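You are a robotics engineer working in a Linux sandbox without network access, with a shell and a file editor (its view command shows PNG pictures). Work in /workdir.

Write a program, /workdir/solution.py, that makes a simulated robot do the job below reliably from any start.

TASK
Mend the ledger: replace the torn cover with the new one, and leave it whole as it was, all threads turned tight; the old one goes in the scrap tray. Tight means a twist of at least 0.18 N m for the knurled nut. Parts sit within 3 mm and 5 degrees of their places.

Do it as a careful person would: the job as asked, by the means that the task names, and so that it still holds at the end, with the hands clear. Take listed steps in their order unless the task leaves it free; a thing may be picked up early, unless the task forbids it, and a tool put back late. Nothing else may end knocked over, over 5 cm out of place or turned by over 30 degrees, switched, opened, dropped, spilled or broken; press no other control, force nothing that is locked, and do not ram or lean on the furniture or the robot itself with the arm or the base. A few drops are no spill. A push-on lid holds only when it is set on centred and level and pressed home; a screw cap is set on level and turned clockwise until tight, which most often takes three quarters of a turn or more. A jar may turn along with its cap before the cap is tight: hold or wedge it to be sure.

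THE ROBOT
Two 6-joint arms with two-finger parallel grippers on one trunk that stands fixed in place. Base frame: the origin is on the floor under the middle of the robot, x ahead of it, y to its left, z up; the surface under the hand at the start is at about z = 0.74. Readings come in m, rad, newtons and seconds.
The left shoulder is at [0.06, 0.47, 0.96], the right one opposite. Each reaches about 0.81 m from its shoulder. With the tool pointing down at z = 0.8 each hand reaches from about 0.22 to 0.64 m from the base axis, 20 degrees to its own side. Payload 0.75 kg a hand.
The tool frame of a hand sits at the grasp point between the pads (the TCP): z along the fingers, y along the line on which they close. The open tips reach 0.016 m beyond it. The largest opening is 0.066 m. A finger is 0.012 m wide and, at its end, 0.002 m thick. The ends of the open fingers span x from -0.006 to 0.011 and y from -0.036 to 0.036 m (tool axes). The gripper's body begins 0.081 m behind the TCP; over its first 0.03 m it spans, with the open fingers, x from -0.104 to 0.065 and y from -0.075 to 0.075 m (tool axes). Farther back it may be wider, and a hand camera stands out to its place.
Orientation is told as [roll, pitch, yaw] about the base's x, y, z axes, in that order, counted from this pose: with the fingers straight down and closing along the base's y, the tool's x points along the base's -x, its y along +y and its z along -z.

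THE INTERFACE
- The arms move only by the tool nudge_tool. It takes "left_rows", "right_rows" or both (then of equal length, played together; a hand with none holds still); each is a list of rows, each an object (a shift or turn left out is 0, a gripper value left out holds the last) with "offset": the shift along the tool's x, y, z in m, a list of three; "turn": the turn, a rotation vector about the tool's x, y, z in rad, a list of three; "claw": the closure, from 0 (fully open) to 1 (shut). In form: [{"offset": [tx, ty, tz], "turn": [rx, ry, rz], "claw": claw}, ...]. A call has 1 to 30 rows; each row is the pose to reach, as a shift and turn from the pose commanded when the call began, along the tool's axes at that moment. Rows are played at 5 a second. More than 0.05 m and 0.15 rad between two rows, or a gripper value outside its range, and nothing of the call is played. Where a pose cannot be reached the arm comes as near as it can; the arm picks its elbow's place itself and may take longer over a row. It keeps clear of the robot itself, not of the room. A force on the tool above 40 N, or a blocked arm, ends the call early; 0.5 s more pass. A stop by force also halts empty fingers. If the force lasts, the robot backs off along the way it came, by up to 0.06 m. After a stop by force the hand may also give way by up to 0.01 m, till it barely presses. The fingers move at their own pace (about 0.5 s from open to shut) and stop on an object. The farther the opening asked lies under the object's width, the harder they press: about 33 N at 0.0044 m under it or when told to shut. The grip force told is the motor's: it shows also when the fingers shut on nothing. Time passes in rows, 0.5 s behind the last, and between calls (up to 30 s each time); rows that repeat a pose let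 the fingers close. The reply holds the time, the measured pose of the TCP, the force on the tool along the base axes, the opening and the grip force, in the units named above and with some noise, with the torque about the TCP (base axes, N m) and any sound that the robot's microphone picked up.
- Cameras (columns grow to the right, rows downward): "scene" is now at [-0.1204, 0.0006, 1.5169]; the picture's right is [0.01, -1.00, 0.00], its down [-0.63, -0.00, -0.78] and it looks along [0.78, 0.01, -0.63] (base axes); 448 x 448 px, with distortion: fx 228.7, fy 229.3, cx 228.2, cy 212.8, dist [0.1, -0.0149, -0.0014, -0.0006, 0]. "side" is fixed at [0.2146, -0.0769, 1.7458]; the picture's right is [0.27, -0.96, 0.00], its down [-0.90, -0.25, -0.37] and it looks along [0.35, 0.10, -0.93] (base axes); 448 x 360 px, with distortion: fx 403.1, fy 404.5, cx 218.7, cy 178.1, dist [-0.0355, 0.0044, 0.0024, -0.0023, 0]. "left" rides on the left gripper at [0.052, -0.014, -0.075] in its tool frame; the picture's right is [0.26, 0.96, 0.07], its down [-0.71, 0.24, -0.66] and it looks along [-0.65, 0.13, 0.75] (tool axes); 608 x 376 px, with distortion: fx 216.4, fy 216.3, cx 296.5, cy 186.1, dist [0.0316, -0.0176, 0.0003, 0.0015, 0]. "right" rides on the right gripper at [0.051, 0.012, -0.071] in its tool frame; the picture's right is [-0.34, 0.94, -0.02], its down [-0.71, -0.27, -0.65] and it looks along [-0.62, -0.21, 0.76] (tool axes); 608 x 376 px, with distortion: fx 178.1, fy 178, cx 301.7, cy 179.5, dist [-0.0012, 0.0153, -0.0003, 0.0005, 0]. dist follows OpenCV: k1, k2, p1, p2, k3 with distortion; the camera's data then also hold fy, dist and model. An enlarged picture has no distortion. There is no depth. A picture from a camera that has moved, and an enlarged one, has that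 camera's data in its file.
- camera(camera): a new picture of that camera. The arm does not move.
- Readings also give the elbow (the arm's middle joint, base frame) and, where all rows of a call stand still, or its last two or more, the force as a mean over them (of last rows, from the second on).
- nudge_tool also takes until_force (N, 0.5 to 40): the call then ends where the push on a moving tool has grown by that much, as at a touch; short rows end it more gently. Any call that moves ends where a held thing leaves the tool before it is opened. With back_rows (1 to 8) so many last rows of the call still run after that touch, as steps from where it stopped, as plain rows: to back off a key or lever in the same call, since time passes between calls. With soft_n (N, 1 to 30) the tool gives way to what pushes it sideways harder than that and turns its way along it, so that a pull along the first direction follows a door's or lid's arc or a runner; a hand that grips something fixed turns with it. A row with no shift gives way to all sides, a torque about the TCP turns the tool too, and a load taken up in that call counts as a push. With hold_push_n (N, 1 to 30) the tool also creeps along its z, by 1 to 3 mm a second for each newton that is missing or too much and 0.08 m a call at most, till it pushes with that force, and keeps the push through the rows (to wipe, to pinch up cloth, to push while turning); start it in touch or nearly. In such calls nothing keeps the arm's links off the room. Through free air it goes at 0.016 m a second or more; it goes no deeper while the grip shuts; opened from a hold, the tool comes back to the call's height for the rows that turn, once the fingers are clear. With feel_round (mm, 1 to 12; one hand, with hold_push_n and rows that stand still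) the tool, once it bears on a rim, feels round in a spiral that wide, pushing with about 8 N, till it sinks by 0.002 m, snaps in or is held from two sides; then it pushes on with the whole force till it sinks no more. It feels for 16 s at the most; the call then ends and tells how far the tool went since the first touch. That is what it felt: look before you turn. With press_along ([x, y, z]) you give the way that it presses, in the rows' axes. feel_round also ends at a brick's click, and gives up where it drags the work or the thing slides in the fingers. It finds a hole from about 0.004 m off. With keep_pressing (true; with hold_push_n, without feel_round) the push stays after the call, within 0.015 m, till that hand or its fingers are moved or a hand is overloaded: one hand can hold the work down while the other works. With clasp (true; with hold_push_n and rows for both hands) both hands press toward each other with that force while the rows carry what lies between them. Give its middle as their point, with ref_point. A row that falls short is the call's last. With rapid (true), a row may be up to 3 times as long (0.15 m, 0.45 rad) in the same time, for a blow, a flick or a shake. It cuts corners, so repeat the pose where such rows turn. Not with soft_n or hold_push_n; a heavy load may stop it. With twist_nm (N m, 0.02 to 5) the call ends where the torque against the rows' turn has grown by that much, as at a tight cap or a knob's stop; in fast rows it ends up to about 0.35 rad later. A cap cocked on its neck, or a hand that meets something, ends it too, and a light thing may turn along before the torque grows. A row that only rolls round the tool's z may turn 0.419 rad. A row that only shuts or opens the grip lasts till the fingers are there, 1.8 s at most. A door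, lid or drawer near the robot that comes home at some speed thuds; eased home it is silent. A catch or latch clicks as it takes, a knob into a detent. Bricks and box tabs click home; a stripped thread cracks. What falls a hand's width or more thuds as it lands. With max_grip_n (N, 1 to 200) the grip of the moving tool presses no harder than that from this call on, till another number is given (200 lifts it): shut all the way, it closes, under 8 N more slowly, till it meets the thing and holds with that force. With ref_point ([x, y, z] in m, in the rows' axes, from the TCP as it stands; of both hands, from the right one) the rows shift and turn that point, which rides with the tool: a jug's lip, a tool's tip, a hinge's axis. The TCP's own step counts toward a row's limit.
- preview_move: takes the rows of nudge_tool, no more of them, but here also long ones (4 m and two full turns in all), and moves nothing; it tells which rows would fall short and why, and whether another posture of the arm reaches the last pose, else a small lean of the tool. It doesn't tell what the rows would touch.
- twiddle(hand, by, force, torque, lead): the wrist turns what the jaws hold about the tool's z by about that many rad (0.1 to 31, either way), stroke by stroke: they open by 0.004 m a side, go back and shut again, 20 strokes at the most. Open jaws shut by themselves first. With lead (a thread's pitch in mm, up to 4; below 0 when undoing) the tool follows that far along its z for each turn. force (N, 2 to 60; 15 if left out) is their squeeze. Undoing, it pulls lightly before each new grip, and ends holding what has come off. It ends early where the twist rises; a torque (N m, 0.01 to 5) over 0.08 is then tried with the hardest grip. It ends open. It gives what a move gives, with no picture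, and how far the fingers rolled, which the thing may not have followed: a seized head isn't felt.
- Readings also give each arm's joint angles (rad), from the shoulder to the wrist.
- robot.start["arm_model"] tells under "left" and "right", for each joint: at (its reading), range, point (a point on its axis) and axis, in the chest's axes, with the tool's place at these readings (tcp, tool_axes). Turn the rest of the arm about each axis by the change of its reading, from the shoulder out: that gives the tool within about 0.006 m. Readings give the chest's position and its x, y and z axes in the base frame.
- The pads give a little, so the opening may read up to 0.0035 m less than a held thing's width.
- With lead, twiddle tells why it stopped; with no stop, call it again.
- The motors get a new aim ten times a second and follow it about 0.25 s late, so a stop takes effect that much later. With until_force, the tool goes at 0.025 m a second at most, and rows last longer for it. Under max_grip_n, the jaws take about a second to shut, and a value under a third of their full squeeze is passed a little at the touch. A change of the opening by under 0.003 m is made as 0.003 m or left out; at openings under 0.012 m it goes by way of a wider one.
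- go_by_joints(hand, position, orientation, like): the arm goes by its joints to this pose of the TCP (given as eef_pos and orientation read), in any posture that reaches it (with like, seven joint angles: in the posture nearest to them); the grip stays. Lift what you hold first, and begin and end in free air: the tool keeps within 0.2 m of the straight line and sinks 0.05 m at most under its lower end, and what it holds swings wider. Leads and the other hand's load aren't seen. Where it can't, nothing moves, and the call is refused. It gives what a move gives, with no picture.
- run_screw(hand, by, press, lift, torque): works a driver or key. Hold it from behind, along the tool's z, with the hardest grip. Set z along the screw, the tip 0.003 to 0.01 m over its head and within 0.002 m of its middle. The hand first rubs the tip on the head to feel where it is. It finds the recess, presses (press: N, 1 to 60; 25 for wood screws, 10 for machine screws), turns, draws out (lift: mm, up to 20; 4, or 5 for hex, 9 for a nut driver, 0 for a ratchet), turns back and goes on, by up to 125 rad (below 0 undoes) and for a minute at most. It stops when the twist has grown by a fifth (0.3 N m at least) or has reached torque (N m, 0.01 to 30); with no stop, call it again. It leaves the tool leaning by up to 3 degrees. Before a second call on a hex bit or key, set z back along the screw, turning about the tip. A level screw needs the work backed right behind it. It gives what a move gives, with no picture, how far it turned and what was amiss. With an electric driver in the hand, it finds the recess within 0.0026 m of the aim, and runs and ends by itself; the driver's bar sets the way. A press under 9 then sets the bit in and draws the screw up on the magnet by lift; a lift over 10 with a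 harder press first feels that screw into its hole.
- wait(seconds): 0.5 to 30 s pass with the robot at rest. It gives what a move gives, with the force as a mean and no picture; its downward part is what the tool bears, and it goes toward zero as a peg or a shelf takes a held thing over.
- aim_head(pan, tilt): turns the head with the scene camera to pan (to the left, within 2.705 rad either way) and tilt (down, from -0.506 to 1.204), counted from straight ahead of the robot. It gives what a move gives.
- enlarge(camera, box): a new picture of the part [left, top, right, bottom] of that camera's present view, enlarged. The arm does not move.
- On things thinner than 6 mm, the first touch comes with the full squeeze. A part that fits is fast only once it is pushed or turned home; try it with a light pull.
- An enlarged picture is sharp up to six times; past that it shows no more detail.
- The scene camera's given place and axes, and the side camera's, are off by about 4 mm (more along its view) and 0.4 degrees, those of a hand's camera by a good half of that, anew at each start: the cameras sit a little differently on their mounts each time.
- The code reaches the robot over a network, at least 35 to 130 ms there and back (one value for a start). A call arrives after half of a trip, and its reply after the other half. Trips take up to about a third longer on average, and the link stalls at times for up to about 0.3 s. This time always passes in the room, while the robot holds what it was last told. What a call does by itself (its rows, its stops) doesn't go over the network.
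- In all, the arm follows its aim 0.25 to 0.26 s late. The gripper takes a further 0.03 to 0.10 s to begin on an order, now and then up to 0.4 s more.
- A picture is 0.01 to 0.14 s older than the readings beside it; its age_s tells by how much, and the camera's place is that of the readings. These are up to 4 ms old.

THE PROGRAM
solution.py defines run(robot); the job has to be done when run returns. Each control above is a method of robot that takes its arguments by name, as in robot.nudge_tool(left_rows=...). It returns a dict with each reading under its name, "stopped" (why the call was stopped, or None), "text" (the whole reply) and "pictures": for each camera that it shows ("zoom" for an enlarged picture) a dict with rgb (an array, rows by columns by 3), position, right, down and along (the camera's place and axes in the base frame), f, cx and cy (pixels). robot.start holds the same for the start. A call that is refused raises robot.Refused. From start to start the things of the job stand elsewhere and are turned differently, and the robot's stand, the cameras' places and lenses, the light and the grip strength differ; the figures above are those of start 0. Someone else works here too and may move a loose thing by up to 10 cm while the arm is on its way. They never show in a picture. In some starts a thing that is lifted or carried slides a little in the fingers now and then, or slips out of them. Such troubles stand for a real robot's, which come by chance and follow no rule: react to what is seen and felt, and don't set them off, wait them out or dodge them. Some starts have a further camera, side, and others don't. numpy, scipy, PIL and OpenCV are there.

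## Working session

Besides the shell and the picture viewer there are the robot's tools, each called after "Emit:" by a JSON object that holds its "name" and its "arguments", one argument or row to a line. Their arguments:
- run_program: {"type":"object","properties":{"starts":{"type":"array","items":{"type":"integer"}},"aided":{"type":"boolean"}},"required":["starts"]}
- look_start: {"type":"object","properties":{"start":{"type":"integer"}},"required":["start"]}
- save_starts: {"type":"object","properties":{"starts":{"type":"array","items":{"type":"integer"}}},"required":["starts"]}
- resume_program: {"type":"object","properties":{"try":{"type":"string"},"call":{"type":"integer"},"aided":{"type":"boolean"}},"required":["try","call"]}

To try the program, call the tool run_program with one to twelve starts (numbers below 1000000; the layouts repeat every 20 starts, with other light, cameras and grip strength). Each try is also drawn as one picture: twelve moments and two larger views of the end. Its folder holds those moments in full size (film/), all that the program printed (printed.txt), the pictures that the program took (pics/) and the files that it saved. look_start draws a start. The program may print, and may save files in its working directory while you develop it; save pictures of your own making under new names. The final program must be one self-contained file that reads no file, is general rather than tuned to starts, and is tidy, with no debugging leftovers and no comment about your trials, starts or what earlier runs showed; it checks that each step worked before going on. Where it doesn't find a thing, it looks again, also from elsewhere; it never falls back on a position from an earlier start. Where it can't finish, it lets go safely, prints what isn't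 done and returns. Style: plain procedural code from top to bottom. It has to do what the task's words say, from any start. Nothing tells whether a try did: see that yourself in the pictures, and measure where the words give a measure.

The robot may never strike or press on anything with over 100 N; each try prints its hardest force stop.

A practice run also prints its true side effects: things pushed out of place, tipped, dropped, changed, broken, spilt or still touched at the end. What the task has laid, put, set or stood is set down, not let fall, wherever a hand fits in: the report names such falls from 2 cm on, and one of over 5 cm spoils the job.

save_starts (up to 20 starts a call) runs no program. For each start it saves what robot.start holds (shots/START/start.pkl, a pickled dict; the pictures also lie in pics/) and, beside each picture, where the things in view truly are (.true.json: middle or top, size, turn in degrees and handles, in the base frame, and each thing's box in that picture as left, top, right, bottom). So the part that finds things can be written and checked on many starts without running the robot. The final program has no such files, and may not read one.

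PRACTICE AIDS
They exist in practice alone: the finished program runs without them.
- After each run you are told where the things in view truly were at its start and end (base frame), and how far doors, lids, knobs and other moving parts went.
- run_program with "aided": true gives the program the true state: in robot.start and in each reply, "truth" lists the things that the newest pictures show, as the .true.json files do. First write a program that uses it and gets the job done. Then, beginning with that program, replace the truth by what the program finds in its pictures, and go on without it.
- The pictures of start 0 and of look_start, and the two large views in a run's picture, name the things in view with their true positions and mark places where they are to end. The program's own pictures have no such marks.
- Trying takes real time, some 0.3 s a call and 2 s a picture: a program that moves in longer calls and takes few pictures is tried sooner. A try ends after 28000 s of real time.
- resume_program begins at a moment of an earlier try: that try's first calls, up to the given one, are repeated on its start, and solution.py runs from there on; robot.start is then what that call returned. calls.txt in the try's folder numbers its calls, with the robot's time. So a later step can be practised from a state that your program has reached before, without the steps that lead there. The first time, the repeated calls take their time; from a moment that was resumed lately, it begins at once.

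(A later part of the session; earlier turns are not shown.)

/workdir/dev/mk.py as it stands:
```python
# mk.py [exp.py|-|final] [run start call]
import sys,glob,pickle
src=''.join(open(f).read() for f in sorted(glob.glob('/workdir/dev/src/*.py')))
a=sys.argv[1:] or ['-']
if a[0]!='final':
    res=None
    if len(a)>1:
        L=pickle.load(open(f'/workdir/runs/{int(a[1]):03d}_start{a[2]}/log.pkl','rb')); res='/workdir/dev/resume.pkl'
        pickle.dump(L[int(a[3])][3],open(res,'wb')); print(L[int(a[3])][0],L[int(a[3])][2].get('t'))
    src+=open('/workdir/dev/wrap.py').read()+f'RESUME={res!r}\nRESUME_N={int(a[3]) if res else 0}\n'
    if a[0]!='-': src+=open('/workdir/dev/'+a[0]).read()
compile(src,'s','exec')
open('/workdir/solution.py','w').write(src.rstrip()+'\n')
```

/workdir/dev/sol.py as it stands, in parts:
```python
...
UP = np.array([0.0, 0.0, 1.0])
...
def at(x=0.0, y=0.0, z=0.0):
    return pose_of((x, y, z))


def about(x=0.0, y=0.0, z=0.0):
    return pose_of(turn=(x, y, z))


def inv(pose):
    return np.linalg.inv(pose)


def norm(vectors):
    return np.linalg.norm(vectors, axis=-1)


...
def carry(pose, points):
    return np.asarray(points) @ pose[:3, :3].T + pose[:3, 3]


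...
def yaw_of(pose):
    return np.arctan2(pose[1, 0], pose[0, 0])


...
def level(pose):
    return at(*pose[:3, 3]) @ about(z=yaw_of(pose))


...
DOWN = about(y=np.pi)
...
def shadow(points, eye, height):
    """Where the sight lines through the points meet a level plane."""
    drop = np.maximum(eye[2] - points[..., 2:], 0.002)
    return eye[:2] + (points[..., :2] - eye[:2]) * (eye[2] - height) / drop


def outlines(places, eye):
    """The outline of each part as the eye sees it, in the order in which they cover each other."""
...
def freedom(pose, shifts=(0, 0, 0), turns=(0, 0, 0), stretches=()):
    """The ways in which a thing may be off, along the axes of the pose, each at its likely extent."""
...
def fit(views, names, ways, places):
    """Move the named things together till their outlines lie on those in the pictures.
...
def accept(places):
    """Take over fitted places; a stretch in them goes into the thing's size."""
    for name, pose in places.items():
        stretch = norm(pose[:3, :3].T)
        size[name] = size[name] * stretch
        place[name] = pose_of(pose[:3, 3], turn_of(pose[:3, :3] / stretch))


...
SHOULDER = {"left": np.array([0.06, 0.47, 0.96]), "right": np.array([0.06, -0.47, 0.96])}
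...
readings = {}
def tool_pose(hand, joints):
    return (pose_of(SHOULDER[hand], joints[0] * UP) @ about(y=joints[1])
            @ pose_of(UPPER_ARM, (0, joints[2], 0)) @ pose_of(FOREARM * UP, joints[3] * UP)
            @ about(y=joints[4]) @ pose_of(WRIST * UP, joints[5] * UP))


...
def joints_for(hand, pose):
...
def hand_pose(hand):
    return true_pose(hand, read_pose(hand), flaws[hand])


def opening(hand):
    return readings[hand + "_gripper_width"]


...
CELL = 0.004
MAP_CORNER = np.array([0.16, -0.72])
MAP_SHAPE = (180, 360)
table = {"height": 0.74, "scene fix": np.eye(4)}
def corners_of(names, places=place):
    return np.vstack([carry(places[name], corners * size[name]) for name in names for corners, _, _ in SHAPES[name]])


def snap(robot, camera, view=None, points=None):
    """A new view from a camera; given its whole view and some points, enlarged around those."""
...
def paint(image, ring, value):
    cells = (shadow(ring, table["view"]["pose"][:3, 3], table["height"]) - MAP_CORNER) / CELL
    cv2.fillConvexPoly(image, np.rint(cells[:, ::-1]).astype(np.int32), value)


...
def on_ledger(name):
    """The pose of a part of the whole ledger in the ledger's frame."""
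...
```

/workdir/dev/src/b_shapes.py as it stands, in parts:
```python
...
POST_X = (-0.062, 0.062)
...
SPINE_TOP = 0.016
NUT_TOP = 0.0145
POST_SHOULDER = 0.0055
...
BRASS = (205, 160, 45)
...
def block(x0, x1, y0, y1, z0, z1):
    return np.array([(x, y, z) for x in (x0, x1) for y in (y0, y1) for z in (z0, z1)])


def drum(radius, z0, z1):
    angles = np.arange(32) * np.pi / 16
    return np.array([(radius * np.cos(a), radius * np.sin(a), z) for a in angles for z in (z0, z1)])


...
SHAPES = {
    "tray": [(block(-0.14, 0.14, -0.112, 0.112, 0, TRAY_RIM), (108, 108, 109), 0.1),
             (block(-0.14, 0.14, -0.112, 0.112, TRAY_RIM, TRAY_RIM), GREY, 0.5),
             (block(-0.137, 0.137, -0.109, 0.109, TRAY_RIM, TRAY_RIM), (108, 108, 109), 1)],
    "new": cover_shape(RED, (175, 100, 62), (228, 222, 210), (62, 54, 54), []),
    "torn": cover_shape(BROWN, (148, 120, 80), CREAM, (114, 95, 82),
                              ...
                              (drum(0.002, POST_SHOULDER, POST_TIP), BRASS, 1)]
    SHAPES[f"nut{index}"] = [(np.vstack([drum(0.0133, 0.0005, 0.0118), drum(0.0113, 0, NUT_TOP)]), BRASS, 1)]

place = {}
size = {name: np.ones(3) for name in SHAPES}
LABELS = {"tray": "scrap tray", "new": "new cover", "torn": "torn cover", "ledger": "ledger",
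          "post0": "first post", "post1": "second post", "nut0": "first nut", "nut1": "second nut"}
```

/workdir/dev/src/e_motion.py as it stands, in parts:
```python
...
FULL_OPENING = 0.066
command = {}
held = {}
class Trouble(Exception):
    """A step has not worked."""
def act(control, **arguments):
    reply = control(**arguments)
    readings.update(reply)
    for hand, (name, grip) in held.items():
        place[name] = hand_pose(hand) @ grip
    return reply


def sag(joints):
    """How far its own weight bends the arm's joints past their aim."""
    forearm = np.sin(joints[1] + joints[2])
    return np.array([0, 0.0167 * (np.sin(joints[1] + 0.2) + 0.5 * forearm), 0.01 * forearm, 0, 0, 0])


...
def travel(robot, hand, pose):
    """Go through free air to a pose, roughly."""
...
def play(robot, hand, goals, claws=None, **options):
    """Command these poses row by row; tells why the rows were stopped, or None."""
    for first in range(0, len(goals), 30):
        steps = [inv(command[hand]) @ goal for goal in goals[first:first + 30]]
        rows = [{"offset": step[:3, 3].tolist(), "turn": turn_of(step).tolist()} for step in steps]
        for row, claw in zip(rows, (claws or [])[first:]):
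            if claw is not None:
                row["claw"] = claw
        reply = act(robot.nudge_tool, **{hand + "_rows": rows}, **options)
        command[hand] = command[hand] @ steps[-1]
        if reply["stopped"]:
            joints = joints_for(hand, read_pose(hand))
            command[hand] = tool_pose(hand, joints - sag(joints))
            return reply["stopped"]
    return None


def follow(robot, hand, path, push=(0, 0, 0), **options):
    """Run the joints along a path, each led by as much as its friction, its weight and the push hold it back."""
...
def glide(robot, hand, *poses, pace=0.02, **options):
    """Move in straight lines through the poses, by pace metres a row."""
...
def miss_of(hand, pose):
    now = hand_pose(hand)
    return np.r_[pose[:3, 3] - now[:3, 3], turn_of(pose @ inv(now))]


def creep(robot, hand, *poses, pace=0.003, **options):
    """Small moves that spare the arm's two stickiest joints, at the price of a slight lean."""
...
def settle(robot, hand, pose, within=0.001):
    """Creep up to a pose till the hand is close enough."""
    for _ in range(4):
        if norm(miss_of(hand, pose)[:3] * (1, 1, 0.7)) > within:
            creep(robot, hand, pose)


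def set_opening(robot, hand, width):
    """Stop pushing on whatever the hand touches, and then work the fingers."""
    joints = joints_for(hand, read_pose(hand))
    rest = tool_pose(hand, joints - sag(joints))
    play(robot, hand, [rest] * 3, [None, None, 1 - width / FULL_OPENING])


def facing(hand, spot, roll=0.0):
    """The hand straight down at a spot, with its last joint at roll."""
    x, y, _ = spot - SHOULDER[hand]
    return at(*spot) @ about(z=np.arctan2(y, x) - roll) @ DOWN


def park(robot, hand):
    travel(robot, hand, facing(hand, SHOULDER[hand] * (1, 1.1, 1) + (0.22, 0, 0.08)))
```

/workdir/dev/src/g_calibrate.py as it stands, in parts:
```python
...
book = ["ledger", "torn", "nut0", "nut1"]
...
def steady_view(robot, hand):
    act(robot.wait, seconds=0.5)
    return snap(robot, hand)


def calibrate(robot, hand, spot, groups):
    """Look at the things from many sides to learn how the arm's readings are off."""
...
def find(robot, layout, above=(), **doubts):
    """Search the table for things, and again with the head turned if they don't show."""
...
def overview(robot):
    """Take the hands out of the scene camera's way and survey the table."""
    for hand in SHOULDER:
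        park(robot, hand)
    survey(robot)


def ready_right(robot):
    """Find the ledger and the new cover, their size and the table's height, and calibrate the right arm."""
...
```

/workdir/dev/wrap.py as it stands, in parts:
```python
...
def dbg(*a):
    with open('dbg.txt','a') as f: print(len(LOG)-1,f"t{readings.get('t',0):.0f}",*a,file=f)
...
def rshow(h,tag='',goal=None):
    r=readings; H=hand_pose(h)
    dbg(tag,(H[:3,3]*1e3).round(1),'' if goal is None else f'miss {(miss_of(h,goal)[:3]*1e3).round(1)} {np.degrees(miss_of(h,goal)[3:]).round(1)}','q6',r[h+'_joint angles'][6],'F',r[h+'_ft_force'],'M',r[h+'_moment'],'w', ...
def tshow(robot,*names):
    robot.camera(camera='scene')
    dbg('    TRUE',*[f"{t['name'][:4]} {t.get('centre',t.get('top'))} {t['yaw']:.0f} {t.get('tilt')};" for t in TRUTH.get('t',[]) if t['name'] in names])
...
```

```bash
cd /workdir/runs/016*; cat dbg.txt | sed 's/miss .*q6/q6/' | cut -c1-250
```

```text
162 t218 on [ 369.1 -206.5  815.7] q6 2.834 F [0.9, -0.4, 2.1] M [-0.08, 0.06, 0.13] w 0.0 24.1
163 t218     TRUE knur [0.299, -0.308, 0.744] 108 90; knur [0.51, -0.182, 0.786] 20 0; torn [0.434, -0.131, 0.77] -78 0;
165 t228 on [ 368.6 -207.1  814.1] q6 2.84 F [-2.5, -2.8, 1.5] M [0.04, -0.06, 0.06] w 0.0 22.0
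166 t228     TRUE knur [0.299, -0.308, 0.744] 108 90; knur [0.51, -0.182, 0.786] 20 0; torn [0.434, -0.131, 0.77] -78 0;
168 t239 on [ 368.2 -207.7  814. ] q6 2.843 F [-2.8, -4.4, 1.8] M [0.09, -0.1, 0.07] w 0.0 24.5
169 t239     TRUE knur [0.299, -0.308, 0.744] 108 90; knur [0.51, -0.182, 0.786] 20 0; torn [0.434, -0.131, 0.77] -78 0;
171 t250 on [ 367.9 -207.2  812.8] q6 2.841 F [-3.3, -4.0, 2.3] M [0.11, -0.08, 0.04] w 0.0 14.7
172 t250     TRUE knur [0.299, -0.308, 0.744] 108 90; knur [0.51, -0.182, 0.786] 20 0; torn [0.434, -0.131, 0.77] -78 0;
174 t260 on [ 368.9 -205.9  811.7] q6 2.831 F [-0.5, -1.2, 3.1] M [-0.06, -0.04, 0.18] w 0.0 19.9
175 t260     TRUE knur [0.299, -0.308, 0.744] 108 90; knur [0.51, -0.182, 0.786] 20 0; torn [0.434, -0.131, 0.77] -78 0;
177 t271 on [ 369.5 -206.   811.3] q6 2.84 F [1.0, -0.8, 2.6] M [-0.09, 0.06, 0.13] w 0.0 20.8
178 t271     TRUE knur [0.299, -0.308, 0.744] 108 90; knur [0.51, -0.182, 0.786] 20 0; torn [0.434, -0.131, 0.77] -78 0;
180 t282 on [ 368.8 -206.9  810.2] q6 2.843 F [-2.1, -1.9, 2.0] M [0.07, -0.02, 0.12] w 0.0 22.3
181 t282     TRUE knur [0.299, -0.308, 0.744] 108 90; knur [0.51, -0.182, 0.786] 20 0; torn [0.435, -0.131, 0.77] -78 0;
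183 t293 on [ 367.1 -205.9  808.9] q6 2.84 F [-3.7, -2.6, 1.9] M [0.05, -0.02, 0.11] w 0.0 23.2
184 t293     TRUE knur [0.299, -0.308, 0.744] 108 90; knur [0.511, -0.182, 0.786] 20 0; torn [0.435, -0.133, 0.77] -78 0;
185 t294 wait [ 367.1 -205.9  808.9] q6 2.841 F [-3.1, -1.4, 2.3] M [0.06, 0.1, 0.08] w 0.0 23.2
186 t295 step [ 367.  -205.3  808.8] q6 2.887 F [-0.9, -0.4, 2.5] M [-0.01, 0.15, 0.08] w 0.0 23.4
187 t295     TRUE knur [0.299, -0.308, 0.744] 108 90; knur [0.511, -0.183, 0.786] 20 0; torn [0.435, -0.133, 0.77] -78 0;
188 t296 step [ 366.7 -205.4  808.8] q6 2.922 F [-4.9, -2.8, 1.8] M [0.07, -0.12, 0.15] w 0.0 23.0
189 t296     TRUE knur [0.299, -0.308, 0.744] 108 90; knur [0.511, -0.183, 0.786] 20 0; torn [0.435, -0.133, 0.77] -78 0;
190 t298 step [ 366.5 -205.4  808.8] q6 2.967 F [-3.1, -1.0, 3.0] M [-0.03, 0.16, 0.06] w 0.0 23.6
191 t298     TRUE knur [0.299, -0.308, 0.744] 108 90; knur [0.511, -0.183, 0.786] 20 0; torn [0.435, -0.133, 0.77] -78 0;
192 t299 step [ 366.2 -205.5  808.4] q6 3.0 F [-4.6, -3.4, 1.9] M [0.08, -0.07, 0.08] w 0.0 22.8
193 t299     TRUE knur [0.299, -0.308, 0.744] 108 90; knur [0.511, -0.183, 0.786] 20 0; torn [0.435, -0.133, 0.77] -78 0;
194 t300 step [ 366.2 -205.2  808.4] q6 3.047 F [-4.0, -3.7, 3.0] M [0.02, 0.17, 0.03] w 0.0 23.1
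195 t300     TRUE knur [0.299, -0.308, 0.744] 108 90; knur [0.511, -0.183, 0.786] 20 0; torn [0.435, -0.133, 0.77] -78 0;
196 t302 step [ 366.3 -205.1  808.3] q6 3.06 F [-4.9, -1.8, 2.1] M [-0.11, 0.08, 0.13] w 0.0 22.7
197 t302     TRUE knur [0.299, -0.308, 0.744] 108 90; knur [0.512, -0.183, 0.786] 20 0; torn [0.435, -0.133, 0.77] -78 0;
198 t303 step [ 366.6 -204.8  808.6] q6 3.058 F [-2.7, 1.1, 2.7] M [-0.06, 0.16, -0.01] w 0.0 22.8
199 t303     TRUE knur [0.299, -0.308, 0.744] 108 90; knur [0.512, -0.183, 0.786] 20 0; torn [0.435, -0.133, 0.77] -78 0;
200 t304 step [ 368.  -204.   808.9] q6 3.058 F [0.0, 2.3, 2.9] M [-0.1, 0.08, 0.14] w 0.0 23.1
201 t304     TRUE knur [0.299, -0.308, 0.744] 108 90; knur [0.512, -0.183, 0.786] 20 0; torn [0.435, -0.133, 0.77] -78 0;
202 t305 step [ 368.  -204.1  808.9] q6 3.058 F [1.5, 4.3, 2.6] M [-0.1, 0.07, 0.19] w 0.0 22.8
203 t305     TRUE knur [0.299, -0.308, 0.744] 108 90; knur [0.512, -0.183, 0.786] 20 0; torn [0.435, -0.133, 0.77] -78 0;
204 t306 step [ 368.1 -204.3  808.5] q6 3.058 F [0.8, 3.7, 3.6] M [-0.07, 0.1, 0.17] w 0.0 22.9
205 t306     TRUE knur [0.299, -0.308, 0.744] 108 90; knur [0.512, -0.183, 0.786] 20 0; torn [0.435, -0.133, 0.77] -78 0;
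206 t307 step [ 368.2 -204.3  808.5] q6 3.058 F [0.4, 3.7, 3.6] M [-0.06, 0.09, 0.14] w 0.0 23.0
207 t307     TRUE knur [0.299, -0.308, 0.744] 108 90; knur [0.512, -0.183, 0.786] 20 0; torn [0.435, -0.133, 0.77] -78 0;
208 t309 step [ 368.3 -204.7  807.9] q6 3.058 F [0.2, 4.4, 1.8] M [0.17, -0.01, 0.06] w 0.0 23.3
209 t309     TRUE knur [0.299, -0.308, 0.744] 108 90; knur [0.512, -0.183, 0.786] 20 0; torn [0.435, -0.133, 0.77] -78 0;
210 t310 step [ 368.3 -204.8  807.9] q6 3.058 F [0.1, 4.1, 1.6] M [0.15, -0.02, 0.09] w 0.0 22.7
211 t310     TRUE knur [0.299, -0.308, 0.744] 108 90; knur [0.512, -0.183, 0.786] 20 0; torn [0.435, -0.133, 0.77] -78 0;
212 t311 step [ 368.9 -205.9  807.8] q6 3.06 F [-2.8, 2.9, 3.1] M [0.09, -0.08, 0.06] w 0.0 23.3
213 t311     TRUE knur [0.299, -0.308, 0.744] 108 90; knur [0.512, -0.183, 0.786] 21 0; torn [0.436, -0.134, 0.77] -77 0;
214 t312 step [ 369.  -206.   807.8] q6 3.06 F [-2.4, 3.5, 3.3] M [0.1, -0.12, 0.02] w 0.0 23.1
215 t312     TRUE knur [0.299, -0.308, 0.744] 108 90; knur [0.512, -0.183, 0.786] 21 0; torn [0.436, -0.134, 0.77] -77 0;
216 t313 step [ 370.2 -207.4  807.9] q6 3.06 F [-1.5, 4.3, 1.8] M [0.05, -0.1, 0.09] w 0.0 22.6
217 t313     TRUE knur [0.299, -0.308, 0.744] 108 90; knur [0.513, -0.184, 0.786] 21 0; torn [0.436, -0.135, 0.77] -77 0;
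219 t315 END real 77 cpu 1
```

```bash
cd /workdir/dev
python - <<'E'
s=open('src/e_motion.py').read()
s=s.replace("""            command[hand] = tool_pose(hand, joints - sag(joints))
            return reply["stopped"]
    return None
""","""            command[hand] = tool_pose(hand, joints - sag(joints))
            if "twist_nm" not in options:
                raise Trouble(f"the {hand} hand was stopped: {reply['stopped']}")
            return reply["stopped"]
    return None
""")
open('src/e_motion.py','w').write(s)
s=open('src/b_shapes.py').read()
s=s.replace("drum(0.0113, 0, NUT_TOP)]), BRASS, 1)]","drum(0.0113, 0, NUT_TOP)]), BRASS, 0.4)]")
open('src/b_shapes.py','w').write(s)
s=open('src/g_calibrate.py').read()
s=s.rstrip()+'''


def ready_left(robot):
    """Find the scrap tray and calibrate the left arm over it."""
    overview(robot)
    stretches = [(0.04, 0, 0), (0, 0.04, 0)]
    find(robot, {"tray": at()}, book + ["new"], rise=0, lean=0, stretches=stretches)
    groups = [(["tray"], freedom(place["tray"], (0.003, 0.003, 0.001), (0, 0, 0.01), np.divide(stretches, 4))),
              (book, freedom(place["ledger"], (0, 0, 0.0001)))]
    if not calibrate(robot, "left", carry(place["tray"], (0, 0, 0.07)) - (0, 0.05, 0), groups):
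        raise Trouble("the left hand's pictures don't agree with each other")

'''
open('src/g_calibrate.py','w').write(s)
E
cat > src/h_handling.py <<'E'

# ---------------------------------------------------------------- handling

CARRY_HEIGHT = 0.105
SPINE_GRIP = 0.022
SPINE_OPENING = 0.052
NUT_GRIP = 0.0195
NUT_OPENING = 0.044
STROKE = 2.85


def look(robot, hand, names, shift=0.004, turn=0.03, rise=0.0005, lean=0.003):
    """Check and correct the place of things in a new picture from the hand."""
    view = steady_view(robot, hand)
    middle = at(*corners_of(names).mean(0)) @ about(z=yaw_of(place[names[0]]))
    for wider in (1, 3):
        ways = freedom(middle, (wider * shift, wider * shift, rise), (lean, lean, wider * turn))
        places, share, count = fit([view], names, ways, place)
        if share > 0.45 and count > 15:
            accept(places)
            return view
    raise Trouble(f"the {LABELS[names[0]]} isn't where it was")


def brass_view(robot, camera, view, points):
    """A close view that shows only how yellow things are, which the glints on brass hardly change."""
    view = snap(robot, camera, view, points)
    yellow = view["tone"] @ np.float32([0.5, 0.5, -1])
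    view["tone"] = 5 + yellow[..., None] * np.float32([1, 1, -2]) / 3
    for key in ("tone", "clear"):
        view[key] = cv2.resize(view[key], None, fx=1 / 3, fy=1 / 3, interpolation=cv2.INTER_AREA)
    view["focal"], view["middle"] = view["focal"] / 3, (view["middle"] - 1) / 3
    return view


def see_brass(robot, view, name, doubt=0.003):
    """Check and correct the place of a nut or a post, at its known height, in the right hand's view."""
    margins = 1.5 * doubt * block(-1, 1, -1, 1, 0, 0)
    close = brass_view(robot, "right", view, np.vstack([corners_of([name]) + margin for margin in margins]))
    places, share, count = fit([close], [name], freedom(place[name], (doubt, doubt, 0.002)), place)
    if share < 0.55 or count < 4:
        raise Trouble(f"the {LABELS[name]} isn't where it should be")
    was, now = corners_of([name]).mean(0), corners_of([name], places).mean(0)
    place[name] = at(*shadow(now, view["pose"][:3, 3], was[2]) - was[:2]) @ place[name]


def raised(pose, height=CARRY_HEIGHT):
    """The pose, at least this high over the table."""
    return at(z=max(table["height"] + height - pose[2, 3], 0)) @ pose


def move_over(robot, hand, pose):
    """Up, across and down to a pose."""
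    if hand in held:
        glide(robot, hand, raised(hand_pose(hand)), raised(pose), pose, pace=0.016)
        return
    if hand_pose(hand)[2, 3] < table["height"] + CARRY_HEIGHT:
        glide(robot, hand, raised(hand_pose(hand), 0.12))
    travel(robot, hand, raised(pose, 0.13))
    glide(robot, hand, pose)


def note_grip(hand, name):
    held[hand] = (name, inv(hand_pose(hand)) @ place[name])


def grip(robot, hand, name):
    """Shut the fingers on a nut or a cover's spine."""
    set_opening(robot, hand, 0)
    check_grip(hand, name)
    note_grip(hand, name)


def check_grip(hand, name):
    width = (0.0258 if name.startswith("nut") else 0.0325) * size[name][0]
    if abs(opening(hand) - width) > 0.004:
        raise Trouble(f"the fingers don't have the {LABELS[name]}")


def let_go(robot, hand, width):
    held.pop(hand, None)
    set_opening(robot, hand, width)


def holding_at(hand, pose):
    """The hand's pose that gives what it holds this pose."""
    return pose @ inv(held[hand][1])


def touch_down(robot, hand, pose):
    """Lower the hand to a pose and on, till what it holds bears on something."""
    glide(robot, hand, at(z=0.006) @ pose, pace=0.008)
    for depth in np.arange(0.003, 0.016, 0.003):
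        goal = at(z=-depth) @ pose
        creep(robot, hand, goal)
        if miss_of(hand, goal)[2] < -0.0022:
            follow(robot, hand, [])
            return
    raise Trouble(f"nothing bears the {LABELS[held[hand][0]]}")


def circle_down(robot, seat, first, last, radius, twist=0.0):
    """Sink from one height over a seat to another in widening circles, so that a hole finds its post."""
    turns = [at(share * radius * np.cos(k), share * radius * np.sin(k), first + share * (last - first))
             @ seat @ about(z=twist * np.sin(0.6 * k)) for k, share in enumerate(np.linspace(0.15, 1, 22))]
    creep(robot, "right", *turns, at(z=last - 0.0005) @ seat, pace=0.004)


def roll(robot, angle, width=None, rise=0.0, **options):
    """Work the right hand's fingers, then turn its last joint to an angle."""
    start = command["right"]
    angle -= joints_for("right", start)[5]
    count = int(abs(angle) / 0.4) + 1
    goals = [start @ at(z=-rise * k / count) @ about(z=angle * k / count) for k in range(count + 1)]
    return play(robot, "right", goals, [None if width is None else 1 - width / FULL_OPENING], **options)

E
cat > src/i_room.py <<'E'

# ---------------------------------------------------------------- room on the table

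def gap_to(name, points, pose=None):
    """How far points lie from a thing's footprint; below zero inside it."""
    corners = SHAPES[name][0][0][:, :2] * size[name][:2]
    pose = place[name] if pose is None else pose
    local = (points[..., :2] - pose[:2, 3]) @ level(pose)[:2, :2]
    beyond = np.maximum(corners.min(0) - local, local - corners.max(0))
    return norm(np.maximum(beyond, 0)) + np.minimum(beyond.max(-1), 0)


def map_room():
    """Map how far each spot is from the table's edge and from foreign things, and from these alone."""
    known = np.zeros(MAP_SHAPE, np.uint8)
    for _, ring, _, _ in outlines(place, table["view"]["pose"][:3, 3]):
        paint(known, ring, 1)
    free = cv2.morphologyEx(table["bare"] | cv2.dilate(known, np.ones((9, 9))), cv2.MORPH_CLOSE, np.ones((5, 5)))
    before = np.uint8(np.cumsum(table["top"], 0) < 4)
    table["room"] = CELL * cv2.distanceTransform(free & table["top"], cv2.DIST_L2, 5)
    table["headroom"] = CELL * cv2.distanceTransform(free | before, cv2.DIST_L2, 5)


def mapped(key, points):
    cells = np.clip(np.rint((points[..., :2] - MAP_CORNER) / CELL), 0, np.subtract(MAP_SHAPE, 1)).astype(int)
    return table[key][cells[..., 0], cells[..., 1]]


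def spot_for_nut(name):
    """The free spot on the table that is nearest to a nut."""
    spots = np.indices(MAP_SHAPE).reshape(2, -1).T * CELL + MAP_CORNER
    reach = norm(spots - SHOULDER["right"][:2])
    margins = [mapped("room", spots) - 0.06, mapped("headroom", spots) - 0.13, reach - 0.25, 0.53 - reach]
    margins += [gap_to(other, spots) - (0.05 if other == "new" else 0.065) for other in place if other != name]
    lack = np.maximum(-np.array(margins), 0).T
    best = np.argmin(30 * norm(lack) + norm(spots - place[name][:2, 3]))
    return np.r_[spots[best], table["height"]]

E
cat > src/j_steps.py <<'E'

# ---------------------------------------------------------------- the nuts

def nut_over(spot):
    """The upright right hand's pose that brings the underside of the nut in it to a spot."""
    pose = facing("right", spot)
    return at(*spot - (pose @ held["right"][1])[:3, 3]) @ pose


def reach_nut(robot, name):
    """Bring the open fingers down round a nut."""
    set_opening(robot, "right", NUT_OPENING)
    move_over(robot, "right", facing("right", place[name][:3, 3] + 0.05 * UP))
    see_brass(robot, look(robot, "right", book) if name in book else steady_view(robot, "right"), name)
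    pose = facing("right", place[name][:3, 3] + NUT_GRIP * UP)
    glide(robot, "right", at(z=0.02) @ pose, at(z=0.003) @ pose, pace=0.008)
    settle(robot, "right", pose, 0.0008)


def unscrew(robot, index):
    """Undo a nut and lift it off its post."""
    name, post = f"nut{index}", f"post{index}"
    reach_nut(robot, name)
    for stroke in range(12):
        roll(robot, STROKE, NUT_OPENING)
        roll(robot, -STROKE, 0, rise=0.001 * (stroke < 5))
        check_grip("right", name)
        if stroke >= 6:
            low = hand_pose("right")
            creep(robot, "right", at(z=0.01) @ low)
            if miss_of("right", low)[2] < -0.007:
                break
            creep(robot, "right", low)
    else:
        raise Trouble(f"the {LABELS[name]} doesn't come off")
    book[book.index(name)] = post
    place[post] = level(place[name])
    held["right"] = (name, at(z=low[2, 3] - place[post][2, 3] - POST_SHOULDER) @ DOWN)
    glide(robot, "right", raised(hand_pose("right")), pace=0.008)
    roll(robot, 0)


def lay_nut_aside(robot, name):
    pose = nut_over(spot_for_nut(name))
    move_over(robot, "right", at(z=0.02) @ pose)
    touch_down(robot, "right", pose)
    place[name] = level(place[name])
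    let_go(robot, "right", NUT_OPENING)


def take_nut_off(robot, index):
    if f"nut{index}" in book:
        unscrew(robot, index)
        lay_nut_aside(robot, f"nut{index}")


def set_nut_on(robot, index):
    """Fetch a nut and set it over the plain tip of its post."""
    name, post = f"nut{index}", f"post{index}"
    reach_nut(robot, name)
    grip(robot, "right", name)
    for _ in range(5):
        move_over(robot, "right", nut_over(place[post][:3, 3] + 0.05 * UP))
        look(robot, "right", book)
        beside = place[post][:3, 3] - 0.4 * POST_X[index] * place["ledger"][:3, 0]
        glide(robot, "right", nut_over(beside + 0.02 * UP))
        touch_down(robot, "right", nut_over(beside))
        place[name] = at(*place[name][:2, 3], beside[2])
        note_grip("right", name)
        glide(robot, "right", nut_over(beside + 0.02 * UP), nut_over(place[post][:3, 3] + 0.05 * UP), pace=0.01)
        view = steady_view(robot, "right")
        see_brass(robot, view, name, 0.002)
        note_grip("right", name)
        see_brass(robot, view, post)
        seat = nut_over(place[post][:3, 3] + POST_SHOULDER * UP)
        glide(robot, "right", at(z=0.01) @ seat, pace=0.008)
        settle(robot, "right", at(z=0.008) @ seat)
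        circle_down(robot, seat, 0.0045, 0.0015, 0.003)
        creep(robot, "right", at(z=-0.002) @ hand_pose("right"))
        rshow('right','nut seat',seat)
        if miss_of("right", seat)[2] > -0.002:
            let_go(robot, "right", NUT_OPENING)
            book[book.index(post)] = name
            return
    raise Trouble(f"the {LABELS[name]} doesn't go on its post")


def screw_down(robot, index):
    """Turn a nut down its thread till it is tight."""
    name = f"nut{index}"
    reach_nut(robot, name)
    for stroke in range(9):
        roll(robot, -STROKE, NUT_OPENING)
        stopped = roll(robot, STROKE, 0, rise=-0.001 * (stroke < 5), twist_nm=0.12)
        rshow('right','on'); tshow(robot,'knurled nut','new cover')
        check_grip("right", name)
        if stopped:
            break
    dbg(readings['text'][:300])
    act(robot.wait,seconds=.5); rshow('right','wait')
    for k in range(12):
        if readings['right_joint angles'][6]>2.95: break
        play(robot,'right',[command['right']@about(z=.04)]*3); rshow('right','step'); tshow(robot,'knurled nut','new cover')
    let_go(robot, "right", NUT_OPENING)
    place[name] = place[f"post{index}"]


# ---------------------------------------------------------------- the covers

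END_GRIP = 0.082
END_LEAN = 0.5


def spine_grasp(name, along=0.0, lean=0.0):
    """A hand's pose across a cover's spine; one that leans points at the spine's middle."""
    return (place[name] @ at(along, 0, SPINE_GRIP) @ about(z=np.pi * (along > 0 and lean > 0))
            @ about(y=-lean) @ DOWN)


def take_cover(robot, hand, name, along=0.0, lean=0.0, **doubts):
    set_opening(robot, hand, SPINE_OPENING)
    move_over(robot, hand, spine_grasp(name, along, lean) @ at(z=-0.06))
    look(robot, hand, book if name in book else [name], **doubts)
    pose = spine_grasp(name, along, lean)
    seen = place[name]
    glide(robot, hand, pose @ at(z=-0.03), pose @ at(z=-0.002), pace=0.008)
    settle(robot, hand, pose, 0.0015)
    rshow(hand,'cover grasp',pose)
    grip(robot, hand, name)
    held[hand] = (name, inv(hand_pose(hand)) @ seen)


def see_cover_held(robot, hand):
    """See how a cover lies in the fingers."""
    name = held[hand][0]
    view = steady_view(robot, hand)
    ways = freedom(hand_pose(hand) @ at(z=0.01), (0.003, 0.001, 0.002), (0.02, 0.04, 0.02))
    places, share, _ = fit([view], [name], ways, place)
    if share < 0.45:
        raise Trouble(f"the {LABELS[name]} has shifted in the fingers")
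    accept(places)
    note_grip(hand, name)
    return view


def scrap_torn_cover(robot):
    """Lift the torn cover off the posts, pass it to the left hand and lay it in the tray."""
    take_cover(robot, "right", "torn", -END_GRIP, END_LEAN)
    book.remove("torn")
    glide(robot, "right", at(z=0.05) @ hand_pose("right"), pace=0.005)
    see_cover_held(robot, "right")
    meeting = at(0.48, 0, table["height"] + 0.085) @ about(z=np.pi / 2)
    move_over(robot, "right", holding_at("right", meeting))
    take_cover(robot, "left", "torn", END_GRIP, END_LEAN, rise=0.004, lean=0.02)
    let_go(robot, "right", SPINE_OPENING)
    glide(robot, "right", hand_pose("right") @ at(z=-0.07))
    park(robot, "right")
    see_cover_held(robot, "left")
    tray = place["tray"]
    outward = tray[:3, 3] - SHOULDER["left"]
    tray = tray @ about(z=np.pi * (tray[:2, 0] @ outward[:2] > 0))
    spare = 0.218 * size["tray"][1] - 0.16 * size["torn"][1]
    inside = inv(place["tray"]) @ tray @ at(0, np.clip(0.036 - spare / 2, 0, spare / 2 - 0.007) - 0.064 * size["torn"][1], 0.004)
    move_over(robot, "left", holding_at("left", at(z=0.08) @ place["tray"] @ inside))
    look(robot, "left", ["tray"])
    see_cover_held(robot, "left")
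    pose = holding_at("left", place["tray"] @ inside)
    glide(robot, "left", at(z=0.05) @ pose)
    touch_down(robot, "left", pose)
    rshow('left','tray',pose)
    let_go(robot, "left", opening("left") + 0.007)
    glide(robot, "left", at(z=0.08) @ hand_pose("left"), pace=0.01)
    park(robot, "left")
    tshow(robot,'torn cover','scrap tray')


def fit_new_cover(robot):
    """Lower the new cover over the two posts."""
    posts = ["post0", "post1"]
    set_opening(robot, "right", FULL_OPENING)
    for post in posts:
        move_over(robot, "right", facing("right", place[post][:3, 3] + 0.06 * UP))
        see_brass(robot, steady_view(robot, "right"), post, 0.005)
    first, last = (place[post][:3, 3] for post in posts)
    dbg('posts',norm(last-first)/size['new'][0])
    bed = at(*(first + last) / 2 - SPINE_TOP * size["new"][0] * UP) @ about(z=np.arctan2(*(last - first)[1::-1]))
    place["ledger"] = bed @ inv(on_ledger("new"))
    take_cover(robot, "right", "new")
    move_over(robot, "right", holding_at("right", bed @ at(0, 0.035, 0.045)))
    view = see_cover_held(robot, "right")
    see_brass(robot, view, "post0")
    for _ in range(4):
        seat = holding_at("right", bed)
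        glide(robot, "right", at(z=0.04) @ seat, at(z=0.033) @ seat, pace=0.008)
        settle(robot, "right", at(z=0.031) @ seat)
        rshow('right','over posts',seat)
        circle_down(robot, seat, 0.028, 0.022, 0.003, 0.01)
        rshow('right','circle1',seat); tshow(robot,'new cover','back board')
        circle_down(robot, seat, 0.022, 0.015, 0.002, 0.015)
        rshow('right','circle2',seat); tshow(robot,'new cover','back board')
        if miss_of("right", seat)[2] > -0.018:
            break
        glide(robot, "right", at(z=0.04) @ seat, pace=0.005)
        see_cover_held(robot, "right")
    touch_down(robot, "right", at(*-miss_of("right", seat)[:2]) @ seat)
    rshow('right','seated',seat); tshow(robot,'new cover','back board')
    let_go(robot, "right", SPINE_OPENING)
    book.append("new")
    place["ledger"] = level(place["new"]) @ inv(on_ledger("new"))
    for name in book:
        place[name] = place["ledger"] @ on_ledger(name)

E
cat > x4.py <<'E'
def experiment(robot):
    act(robot.aim_head,pan=0,tilt=0.9)
    ready_right(robot); ready_left(robot); overview(robot); map_room(); dbg('READY')
    for f,a in ((take_nut_off,[0]),(take_nut_off,[1]),(scrap_torn_cover,[]),(fit_new_cover,[]),(set_nut_on,[0]),(screw_down,[0]),(set_nut_on,[1]),(screw_down,[1])):
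        dbg('STEP',f.__name__,a); f(robot,*a)
    move_over(robot,'right',raised(hand_pose('right'),.15)); park(robot,'right')
E
python mk.py x4.py
```

```text
(no output)
```

Emit:
{"name": "run_program", "arguments": {
  "starts": [7,9],
  "aided": true
}}

```text
start 7: the program ran to its end; ended at 266 s after 161 calls; force stops 0; side effects: ar torn is still touched; picture: runs/017_start7/film.png
truly, at the start (base frame, m): back board middle [0.436, -0.129, 0.759], turned -78.0 degrees; page section middle [0.437, -0.131, 0.739], turned -78.0 degrees; page section middle [0.437, -0.131, 0.748], turned -78.0 degrees; page section middle [0.437, -0.131, 0.757], turned -78.0 degrees; new cover middle [0.456, -0.306, 0.738], turned -81.0 degrees; knurled nut middle [0.387, -0.206, 0.787], turned -146.0 degrees; knurled nut middle [0.512, -0.179, 0.786], turned 20.0 degrees; torn cover middle [0.436, -0.129, 0.77], turned -78.0 degrees; scrap tray top [0.489, 0.216, 0.734], turned -89.0 degrees; scrap tray middle [0.489, 0.216, 0.746], turned -89.0 degrees; guide card middle [0.414, 0.466, 0.786], turned -93.0 degrees
truly, at the end (base frame, m): back board middle [0.435, -0.13, 0.759], turned -78.0 degrees; page section middle [0.435, -0.131, 0.739], turned -78.0 degrees; page section middle [0.436, -0.131, 0.748], turned -78.0 degrees; page section middle [0.436, -0.131, 0.757], turned -78.0 degrees; new cover middle [0.456, -0.306, 0.738], turned -80.0 degrees; knurled nut middle [0.419, -0.43, 0.738], turned 137.0 degrees; knurled nut middle [0.53, -0.411, 0.738], turned -52.0 degrees; torn cover middle [0.428, -0.008, 0.82], turned 0.0 degrees; scrap tray top [0.489, 0.216, 0.734], turned -89.0 degrees; guide card middle [0.419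, 0.542, 0.786], turned -93.0 degrees; guide card middle [0.416, 0.504, 0.786], turned -93.0 degrees; guide card middle [0.414, 0.466, 0.786], turned -93.0 degrees; guide card middle [0.421, 0.579, 0.786], turned -93.0 degrees; guide card middle [0.423, 0.617, 0.786], turned -93.0 degrees; guide card middle [0.426, 0.655, 0.786], turned -93.0 degrees; leaflet middle [0.782, -0.236, 0.863], turned -91.0 degrees
lution.py", line 1300, in experiment
    dbg('STEP',f.__name__,a); f(robot,*a)
                              ~^^^^^^^^^^
  File "solution.py", line 1172, in scrap_torn_cover
    take_cover(robot, "left", "torn", END_GRIP, END_LEAN, rise=0.004, lean=0.02)
    ~~~~~~~~~~^^^^^^^^^^^^^^^^^^^^^^^^^^^^^^^^^^^^^^^^^^^^^^^^^^^^^^^^^^^^^^^^^^
TypeError: take_cover() got multiple values for argument 'lean'

start 9: the program ran to its end; ended at 278 s after 165 calls; force stops 0; side effects: ar torn is still touched; picture: runs/017_start9/film.png
truly, at the start (base frame, m): back board middle [0.47, -0.127, 0.763], turned -96.0 degrees; page section middle [0.47, -0.128, 0.744], turned -96.0 degrees; page section middle [0.47, -0.128, 0.753], turned -96.0 degrees; new cover middle [0.445, -0.33, 0.743], turned -79.0 degrees; knurled nut middle [0.403, -0.183, 0.789], turned -96.0 degrees; knurled nut middle [0.525, -0.195, 0.789], turned -96.0 degrees; torn cover middle [0.47, -0.127, 0.774], turned -96.0 degrees; scrap tray top [0.535, 0.224, 0.739], turned -70.0 degrees; scrap tray middle [0.535, 0.224, 0.752], turned -70.0 degrees
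truly, at the end (base frame, m): back board middle [0.47, -0.129, 0.763], turned -96.0 degrees; page section middle [0.469, -0.131, 0.744], turned -96.0 degrees; page section middle [0.469, -0.131, 0.753], turned -96.0 degrees; page section middle [0.469, -0.131, 0.762], turned -96.0 degrees; new cover middle [0.445, -0.33, 0.743], turned -79.0 degrees; knurled nut middle [0.469, -0.44, 0.743], turned 172.0 degrees; knurled nut middle [0.577, -0.419, 0.743], turned -174.0 degrees; torn cover middle [0.412, -0.002, 0.827], turned 1.0 degrees; scrap tray top [0.535, 0.224, 0.739], turned -70.0 degrees; guide card middle [0.412, 0.599, 0.793], turned -89.0 degrees; guide card middle [0.412, 0.638, 0.793], turned -89.0 degrees; guide card middle [0.411, 0.677, 0.793], turned -89.0 degrees; scrap tray middle [0.535, 0.224, 0.752], turned -70.0 degrees; guide card middle [0.41, 0.716, 0.793], turned -89.0 degrees; guide card middle [0.409, 0.755, 0.793], turned -89.0 degrees; guide stand middle [0.41, 0.716, 0.749], turned -89.0 degrees
lution.py", line 1300, in experiment
    dbg('STEP',f.__name__,a); f(robot,*a)
                              ~^^^^^^^^^^
  File "solution.py", line 1172, in scrap_torn_cover
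    take_cover(robot, "left", "torn", END_GRIP, END_LEAN, rise=0.004, lean=0.02)
    ~~~~~~~~~~^^^^^^^^^^^^^^^^^^^^^^^^^^^^^^^^^^^^^^^^^^^^^^^^^^^^^^^^^^^^^^^^^^
TypeError: take_cover() got multiple values for argument 'lean'
```

```bash
cd /workdir/runs/; for d in 017*; do echo $d; cat $d/dbg.txt | cut -c1-190; done
```

```text
017_start7
7 t5   fit ['ledger', 'torn', 'nut0', 'nut1'] 0.74 319 d [-0.2 -0.   0.2] [-0.2  0.1 -0.1] -> [ 433.6 -186.5  740.8] 12.1 0.0
8 t5   fit ['new'] 0.83 211 d [ 2.6 -3.  -4.8] [ 0.   0.  -0.1] -> [ 460.2 -365.1  730.1] 10.2 0.0
41 t40 cal right [0.67 0.46 0.57 0.51 0.71 0.58 0.51 0.7  0.48] [0.22 0.11 0.14 0.12 0.15 0.12 0.16 0.15 0.22] 
     [-0.1  0.1  0.8 -0.8 -0.6  0.5  1.   0.3  0.4 -0.8  0.7 -1.2 -0.1  0.2  0.3  0.1  0.4  0.3  0.2 -0. ] 1.0257
41 t40 cal right [0.58 0.7  0.73 0.68 0.73 0.82 0.79 0.6  0.73 0.85 0.74] [0.19 0.2  0.12 0.12 0.12 0.16 0.13 0.18 0.19 0.15 0.18] 
     [ 0.1  0.   0.4 -1.  -1.1  0.5  1.   0.1  0.4 -0.8  0.8 -1.2  0.1  0.1  0.5  0.3  0.1  0.2  0.1 -0.1] 1.0268
41 t40   fit ['ledger', 'torn', 'nut0', 'nut1'] 0.76 317 d [ 7.9 -3.6 -9.8] [-0. -0.  0.] -> [ 444.6 -189.3  727.6] 12.3 0.9
47 t46   fit ['tray'] 0.93 204 d [0.  0.1 0. ] [0. 0. 0.] -> [465.9 221.7 736.8] 1.1 0.0
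80 t78 cal left [0.94 0.94 0.7  0.91 0.96 0.84 0.71 0.96 0.93 0.69 0.94] [0.17 0.12 0.14 0.08 0.09 0.23 0.22 0.12 0.14 0.14 0.21] 
     [-0.7  0.6  0.4  1.5 -2.   0.  -0.4  0.2  0.4  1.9  0.3 -0.5  0.4 -0.1 -0.7  1.5  0.5 -1.3 -0.1 -0.1] 1.0268
80 t78 cal left [0.94 0.94 0.88 0.93 0.98 0.87 0.83 0.97 0.93 0.85 0.95] [0.13 0.09 0.15 0.1  0.08 0.19 0.18 0.09 0.12 0.14 0.17] 
     [-0.8  0.5  0.4  1.1 -1.8 -0.  -0.5  0.1  0.5  1.9  0.3 -0.5  0.3 -0.5 -0.7  1.4  0.5 -1.3 -0.1 -0.1] 1.0268
85 t84 READY
85 t84 STEP take_nut_off [0]
90 t90   fit ['ledger', 'torn', 'nut0', 'nut1'] 0.46 113 d [-0.6  0.2  0.3] [0.1 0.  0.1] -> [ 435.5 -187.2  737.8] 12.4 0.8
91 t90   fit ['nut0'] 0.97 14 d [ 0.8  0.5 -0.8] [ 0. -0. -0.] -> [ 373.9 -199.5  785.3] 12.4 0.8
118 t166 STEP take_nut_off [1]
124 t173   fit ['ledger', 'torn', 'post0', 'nut1'] 0.59 61 d [-0.6  0.6  0. ] [ 0.1  0.  -0.8] -> [ 434.8 -186.8  737.8] 11.5 0.7
125 t173   fit ['nut1'] 0.92 14 d [ 1.3  0.6 -1.4] [ 0. -0.  0.] -> [ 498.2 -172.6  784.5] 11.5 0.7
149 t245 STEP scrap_torn_cover []
155 t253   fit ['ledger', 'torn', 'post0', 'post1'] 0.81 160 d [-0.2 -1.1 -0.3] [0.  0.1 0.4] -> [ 434.8 -188.   737.5] 11.9 0.7
156 t255 cover grasp [ 353.8 -204.   792.2] miss [ 0.8 -0.2 -0.6] [ 0.1 -0.4 -0.1] q6 1.731 F [-4.9, -4.6, 4.7] M [-0.13, -0.03, -0.05] w 0.0517 0.0
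160 t261   fit ['torn'] 0.69 119 d [ 1.1  0.9 -0.2] [ 0.4 -0.2  0.3] -> [ 434.4 -188.8  814.6] 11.9 1.0
161 t266 Traceback (most recent call last):
  File "solution.py", line 1288, in run
    try: (globals().get('experiment') or _run)(_Proxy(robot))
         ~~~~~~~~~~~~~~~~~~~~~~~~~~~~~~~~~~~~~^^^^^^^^^^^^^^^
  File "solution.py", line 1300, in experiment
    dbg('STEP',f.__name__,a); f(robot,*a)
                              ~^^^^^^^^^^
  File "solution.py", line 1172, in scrap_torn_cover
    take_cover(robot, "left", "torn", END_GRIP, END_LEAN, rise=0.004, lean=0.02)
    ~~~~~~~~~~^^^^^^^^^^^^^^^^^^^^^^^^^^^^^^^^^^^^^^^^^^^^^^^^^^^^^^^^^^^^^^^^^^
TypeError: take_cover() got multiple values for argument 'lean'

161 t266 END real 244 cpu 13
017_start9
7 t5   fit ['ledger', 'torn', 'nut0', 'nut1'] 0.93 251 d [-0.1 -0.2  0.1] [-0.1 -0.1 -0.1] -> [ 467.6 -189.2  740.3] -5.3 10.1
8 t5   fit ['new'] 0.87 276 d [ 0.3 -0.8 -1.1] [ 0.  0. -0.] -> [ 461.9 -390.9  739.9] 11.6 0.0
41 t41 cal right [0.66 0.78 0.79 0.76 0.7  0.84 0.82 0.69 0.79 0.77 0.9 ] [0.16 0.16 0.1  0.13 0.18 0.13 0.11 0.19 0.15 0.19 0.15] 
     [ 0.7 -0.4  0.4 -0.6 -0.3  0.  -0.3 -0.1  0.3  0.5 -0.  -1.3  0.1  0.1  0.9  0.6 -4.3 -0.7  0.1 -0.2] 0.987
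41 t41 cal right [0.7  0.79 0.81 0.78 0.75 0.84 0.83 0.71 0.79 0.76 0.89] [0.15 0.17 0.11 0.13 0.18 0.13 0.1  0.18 0.15 0.19 0.14] 
     [ 0.7 -0.4  0.4 -0.8 -0.3  0.  -0.3 -0.1  0.2  0.5 -0.  -1.3  0.1  0.1  0.9  0.6 -4.2 -0.6  0.1 -0.2] 0.9873
41 t41   fit ['ledger', 'torn', 'nut0', 'nut1'] 0.91 253 d [ 1.  -0.8 -0.2] [-0. -0.  0.] -> [ 468.2 -189.9  739.9] -5.3 1.0
47 t47   fit ['tray'] 0.94 183 d [0.5 0.3 0. ] [ 0.   0.  -0.1] -> [530.5 221.3 739.6] -159.9 0.0
80 t82 cal left [0.94 0.99 0.61 0.86 0.97 0.71 0.7  0.99 1.   0.83 0.94] [0.1  0.16 0.17 0.12 0.16 0.17 0.14 0.25 0.05 0.06 0.18] 
     [-0.4 -0.   0.7  0.1 -1.   0.4  0.7  0.3 -0.  -0.4 -1.7  0.4  0.2  0.2 -0.6  1.1  1.5  1.4  0.4  0.4] 0.9873
80 t82 cal left [0.97 0.99 0.86 0.95 0.98 0.83 0.83 0.99 1.   0.98 0.96] [0.11 0.17 0.17 0.13 0.13 0.15 0.18 0.22 0.05 0.1  0.19] 
     [-0.5  0.1  0.7  0.  -0.5  0.3  0.4  0.3 -0.  -0.4 -1.7  0.4  0.1  0.  -0.6  0.9  1.5  1.3  0.4  0.4] 0.9873
85 t88 READY
85 t88 STEP take_nut_off [0]
90 t94   fit ['ledger', 'torn', 'nut0', 'nut1'] 0.78 79 d [-0.2  0.2  0.2] [ 0.  -0.   0.2] -> [ 467.1 -188.8  740.3] -5.1 1.0
91 t94   fit ['nut0'] 0.97 14 d [ 0.3  0.6 -1.4] [-0. -0. -0.] -> [ 406.6 -182.   785.3] -5.1 1.0
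118 t171 STEP take_nut_off [1]
124 t178   fit ['ledger', 'torn', 'post0', 'nut1'] 0.45 95 d [ 1.  -0.9  0.1] [0.1 0.  0.1] -> [ 468.  -189.7  740.5] -5.0 1.0
125 t178   fit ['nut1'] 1.00 14 d [ 0.7  0.9 -1.6] [-0. -0. -0.] -> [ 529.8 -193.5  785.2] -5.0 1.0
152 t255 STEP scrap_torn_cover []
158 t263   fit ['ledger', 'torn', 'post0', 'post1'] 0.83 159 d [-2.1 -1.7 -0.3] [ 0.1  0.1 -1.3] -> [ 465.7 -191.2  740.1] -6.4 0.8
160 t266 cover grasp [ 384.5 -181.6  792.9] miss [-0.1  0.2  0. ] [0.  0.6 0. ] q6 1.819 F [-0.1, -1.3, 3.5] M [0.07, 0.08, 0.07] w 0.0515 0.0
164 t272   fit ['torn'] 0.73 136 d [ 0.5  0.4 -0.6] [ 0.2  0.2 -0.1] -> [ 464.5 -192.4  816.6] -6.8 1.4
165 t278 Traceback (most recent call last):
  File "solution.py", line 1288, in run
    try: (globals().get('experiment') or _run)(_Proxy(robot))
         ~~~~~~~~~~~~~~~~~~~~~~~~~~~~~~~~~~~~~^^^^^^^^^^^^^^^
  File "solution.py", line 1300, in experiment
    dbg('STEP',f.__name__,a); f(robot,*a)
                              ~^^^^^^^^^^
  File "solution.py", line 1172, in scrap_torn_cover
    take_cover(robot, "left", "torn", END_GRIP, END_LEAN, rise=0.004, lean=0.02)
    ~~~~~~~~~~^^^^^^^^^^^^^^^^^^^^^^^^^^^^^^^^^^^^^^^^^^^^^^^^^^^^^^^^^^^^^^^^^^
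TypeError: take_cover() got multiple values for argument 'lean'

165 t278 END real 248 cpu 13
```

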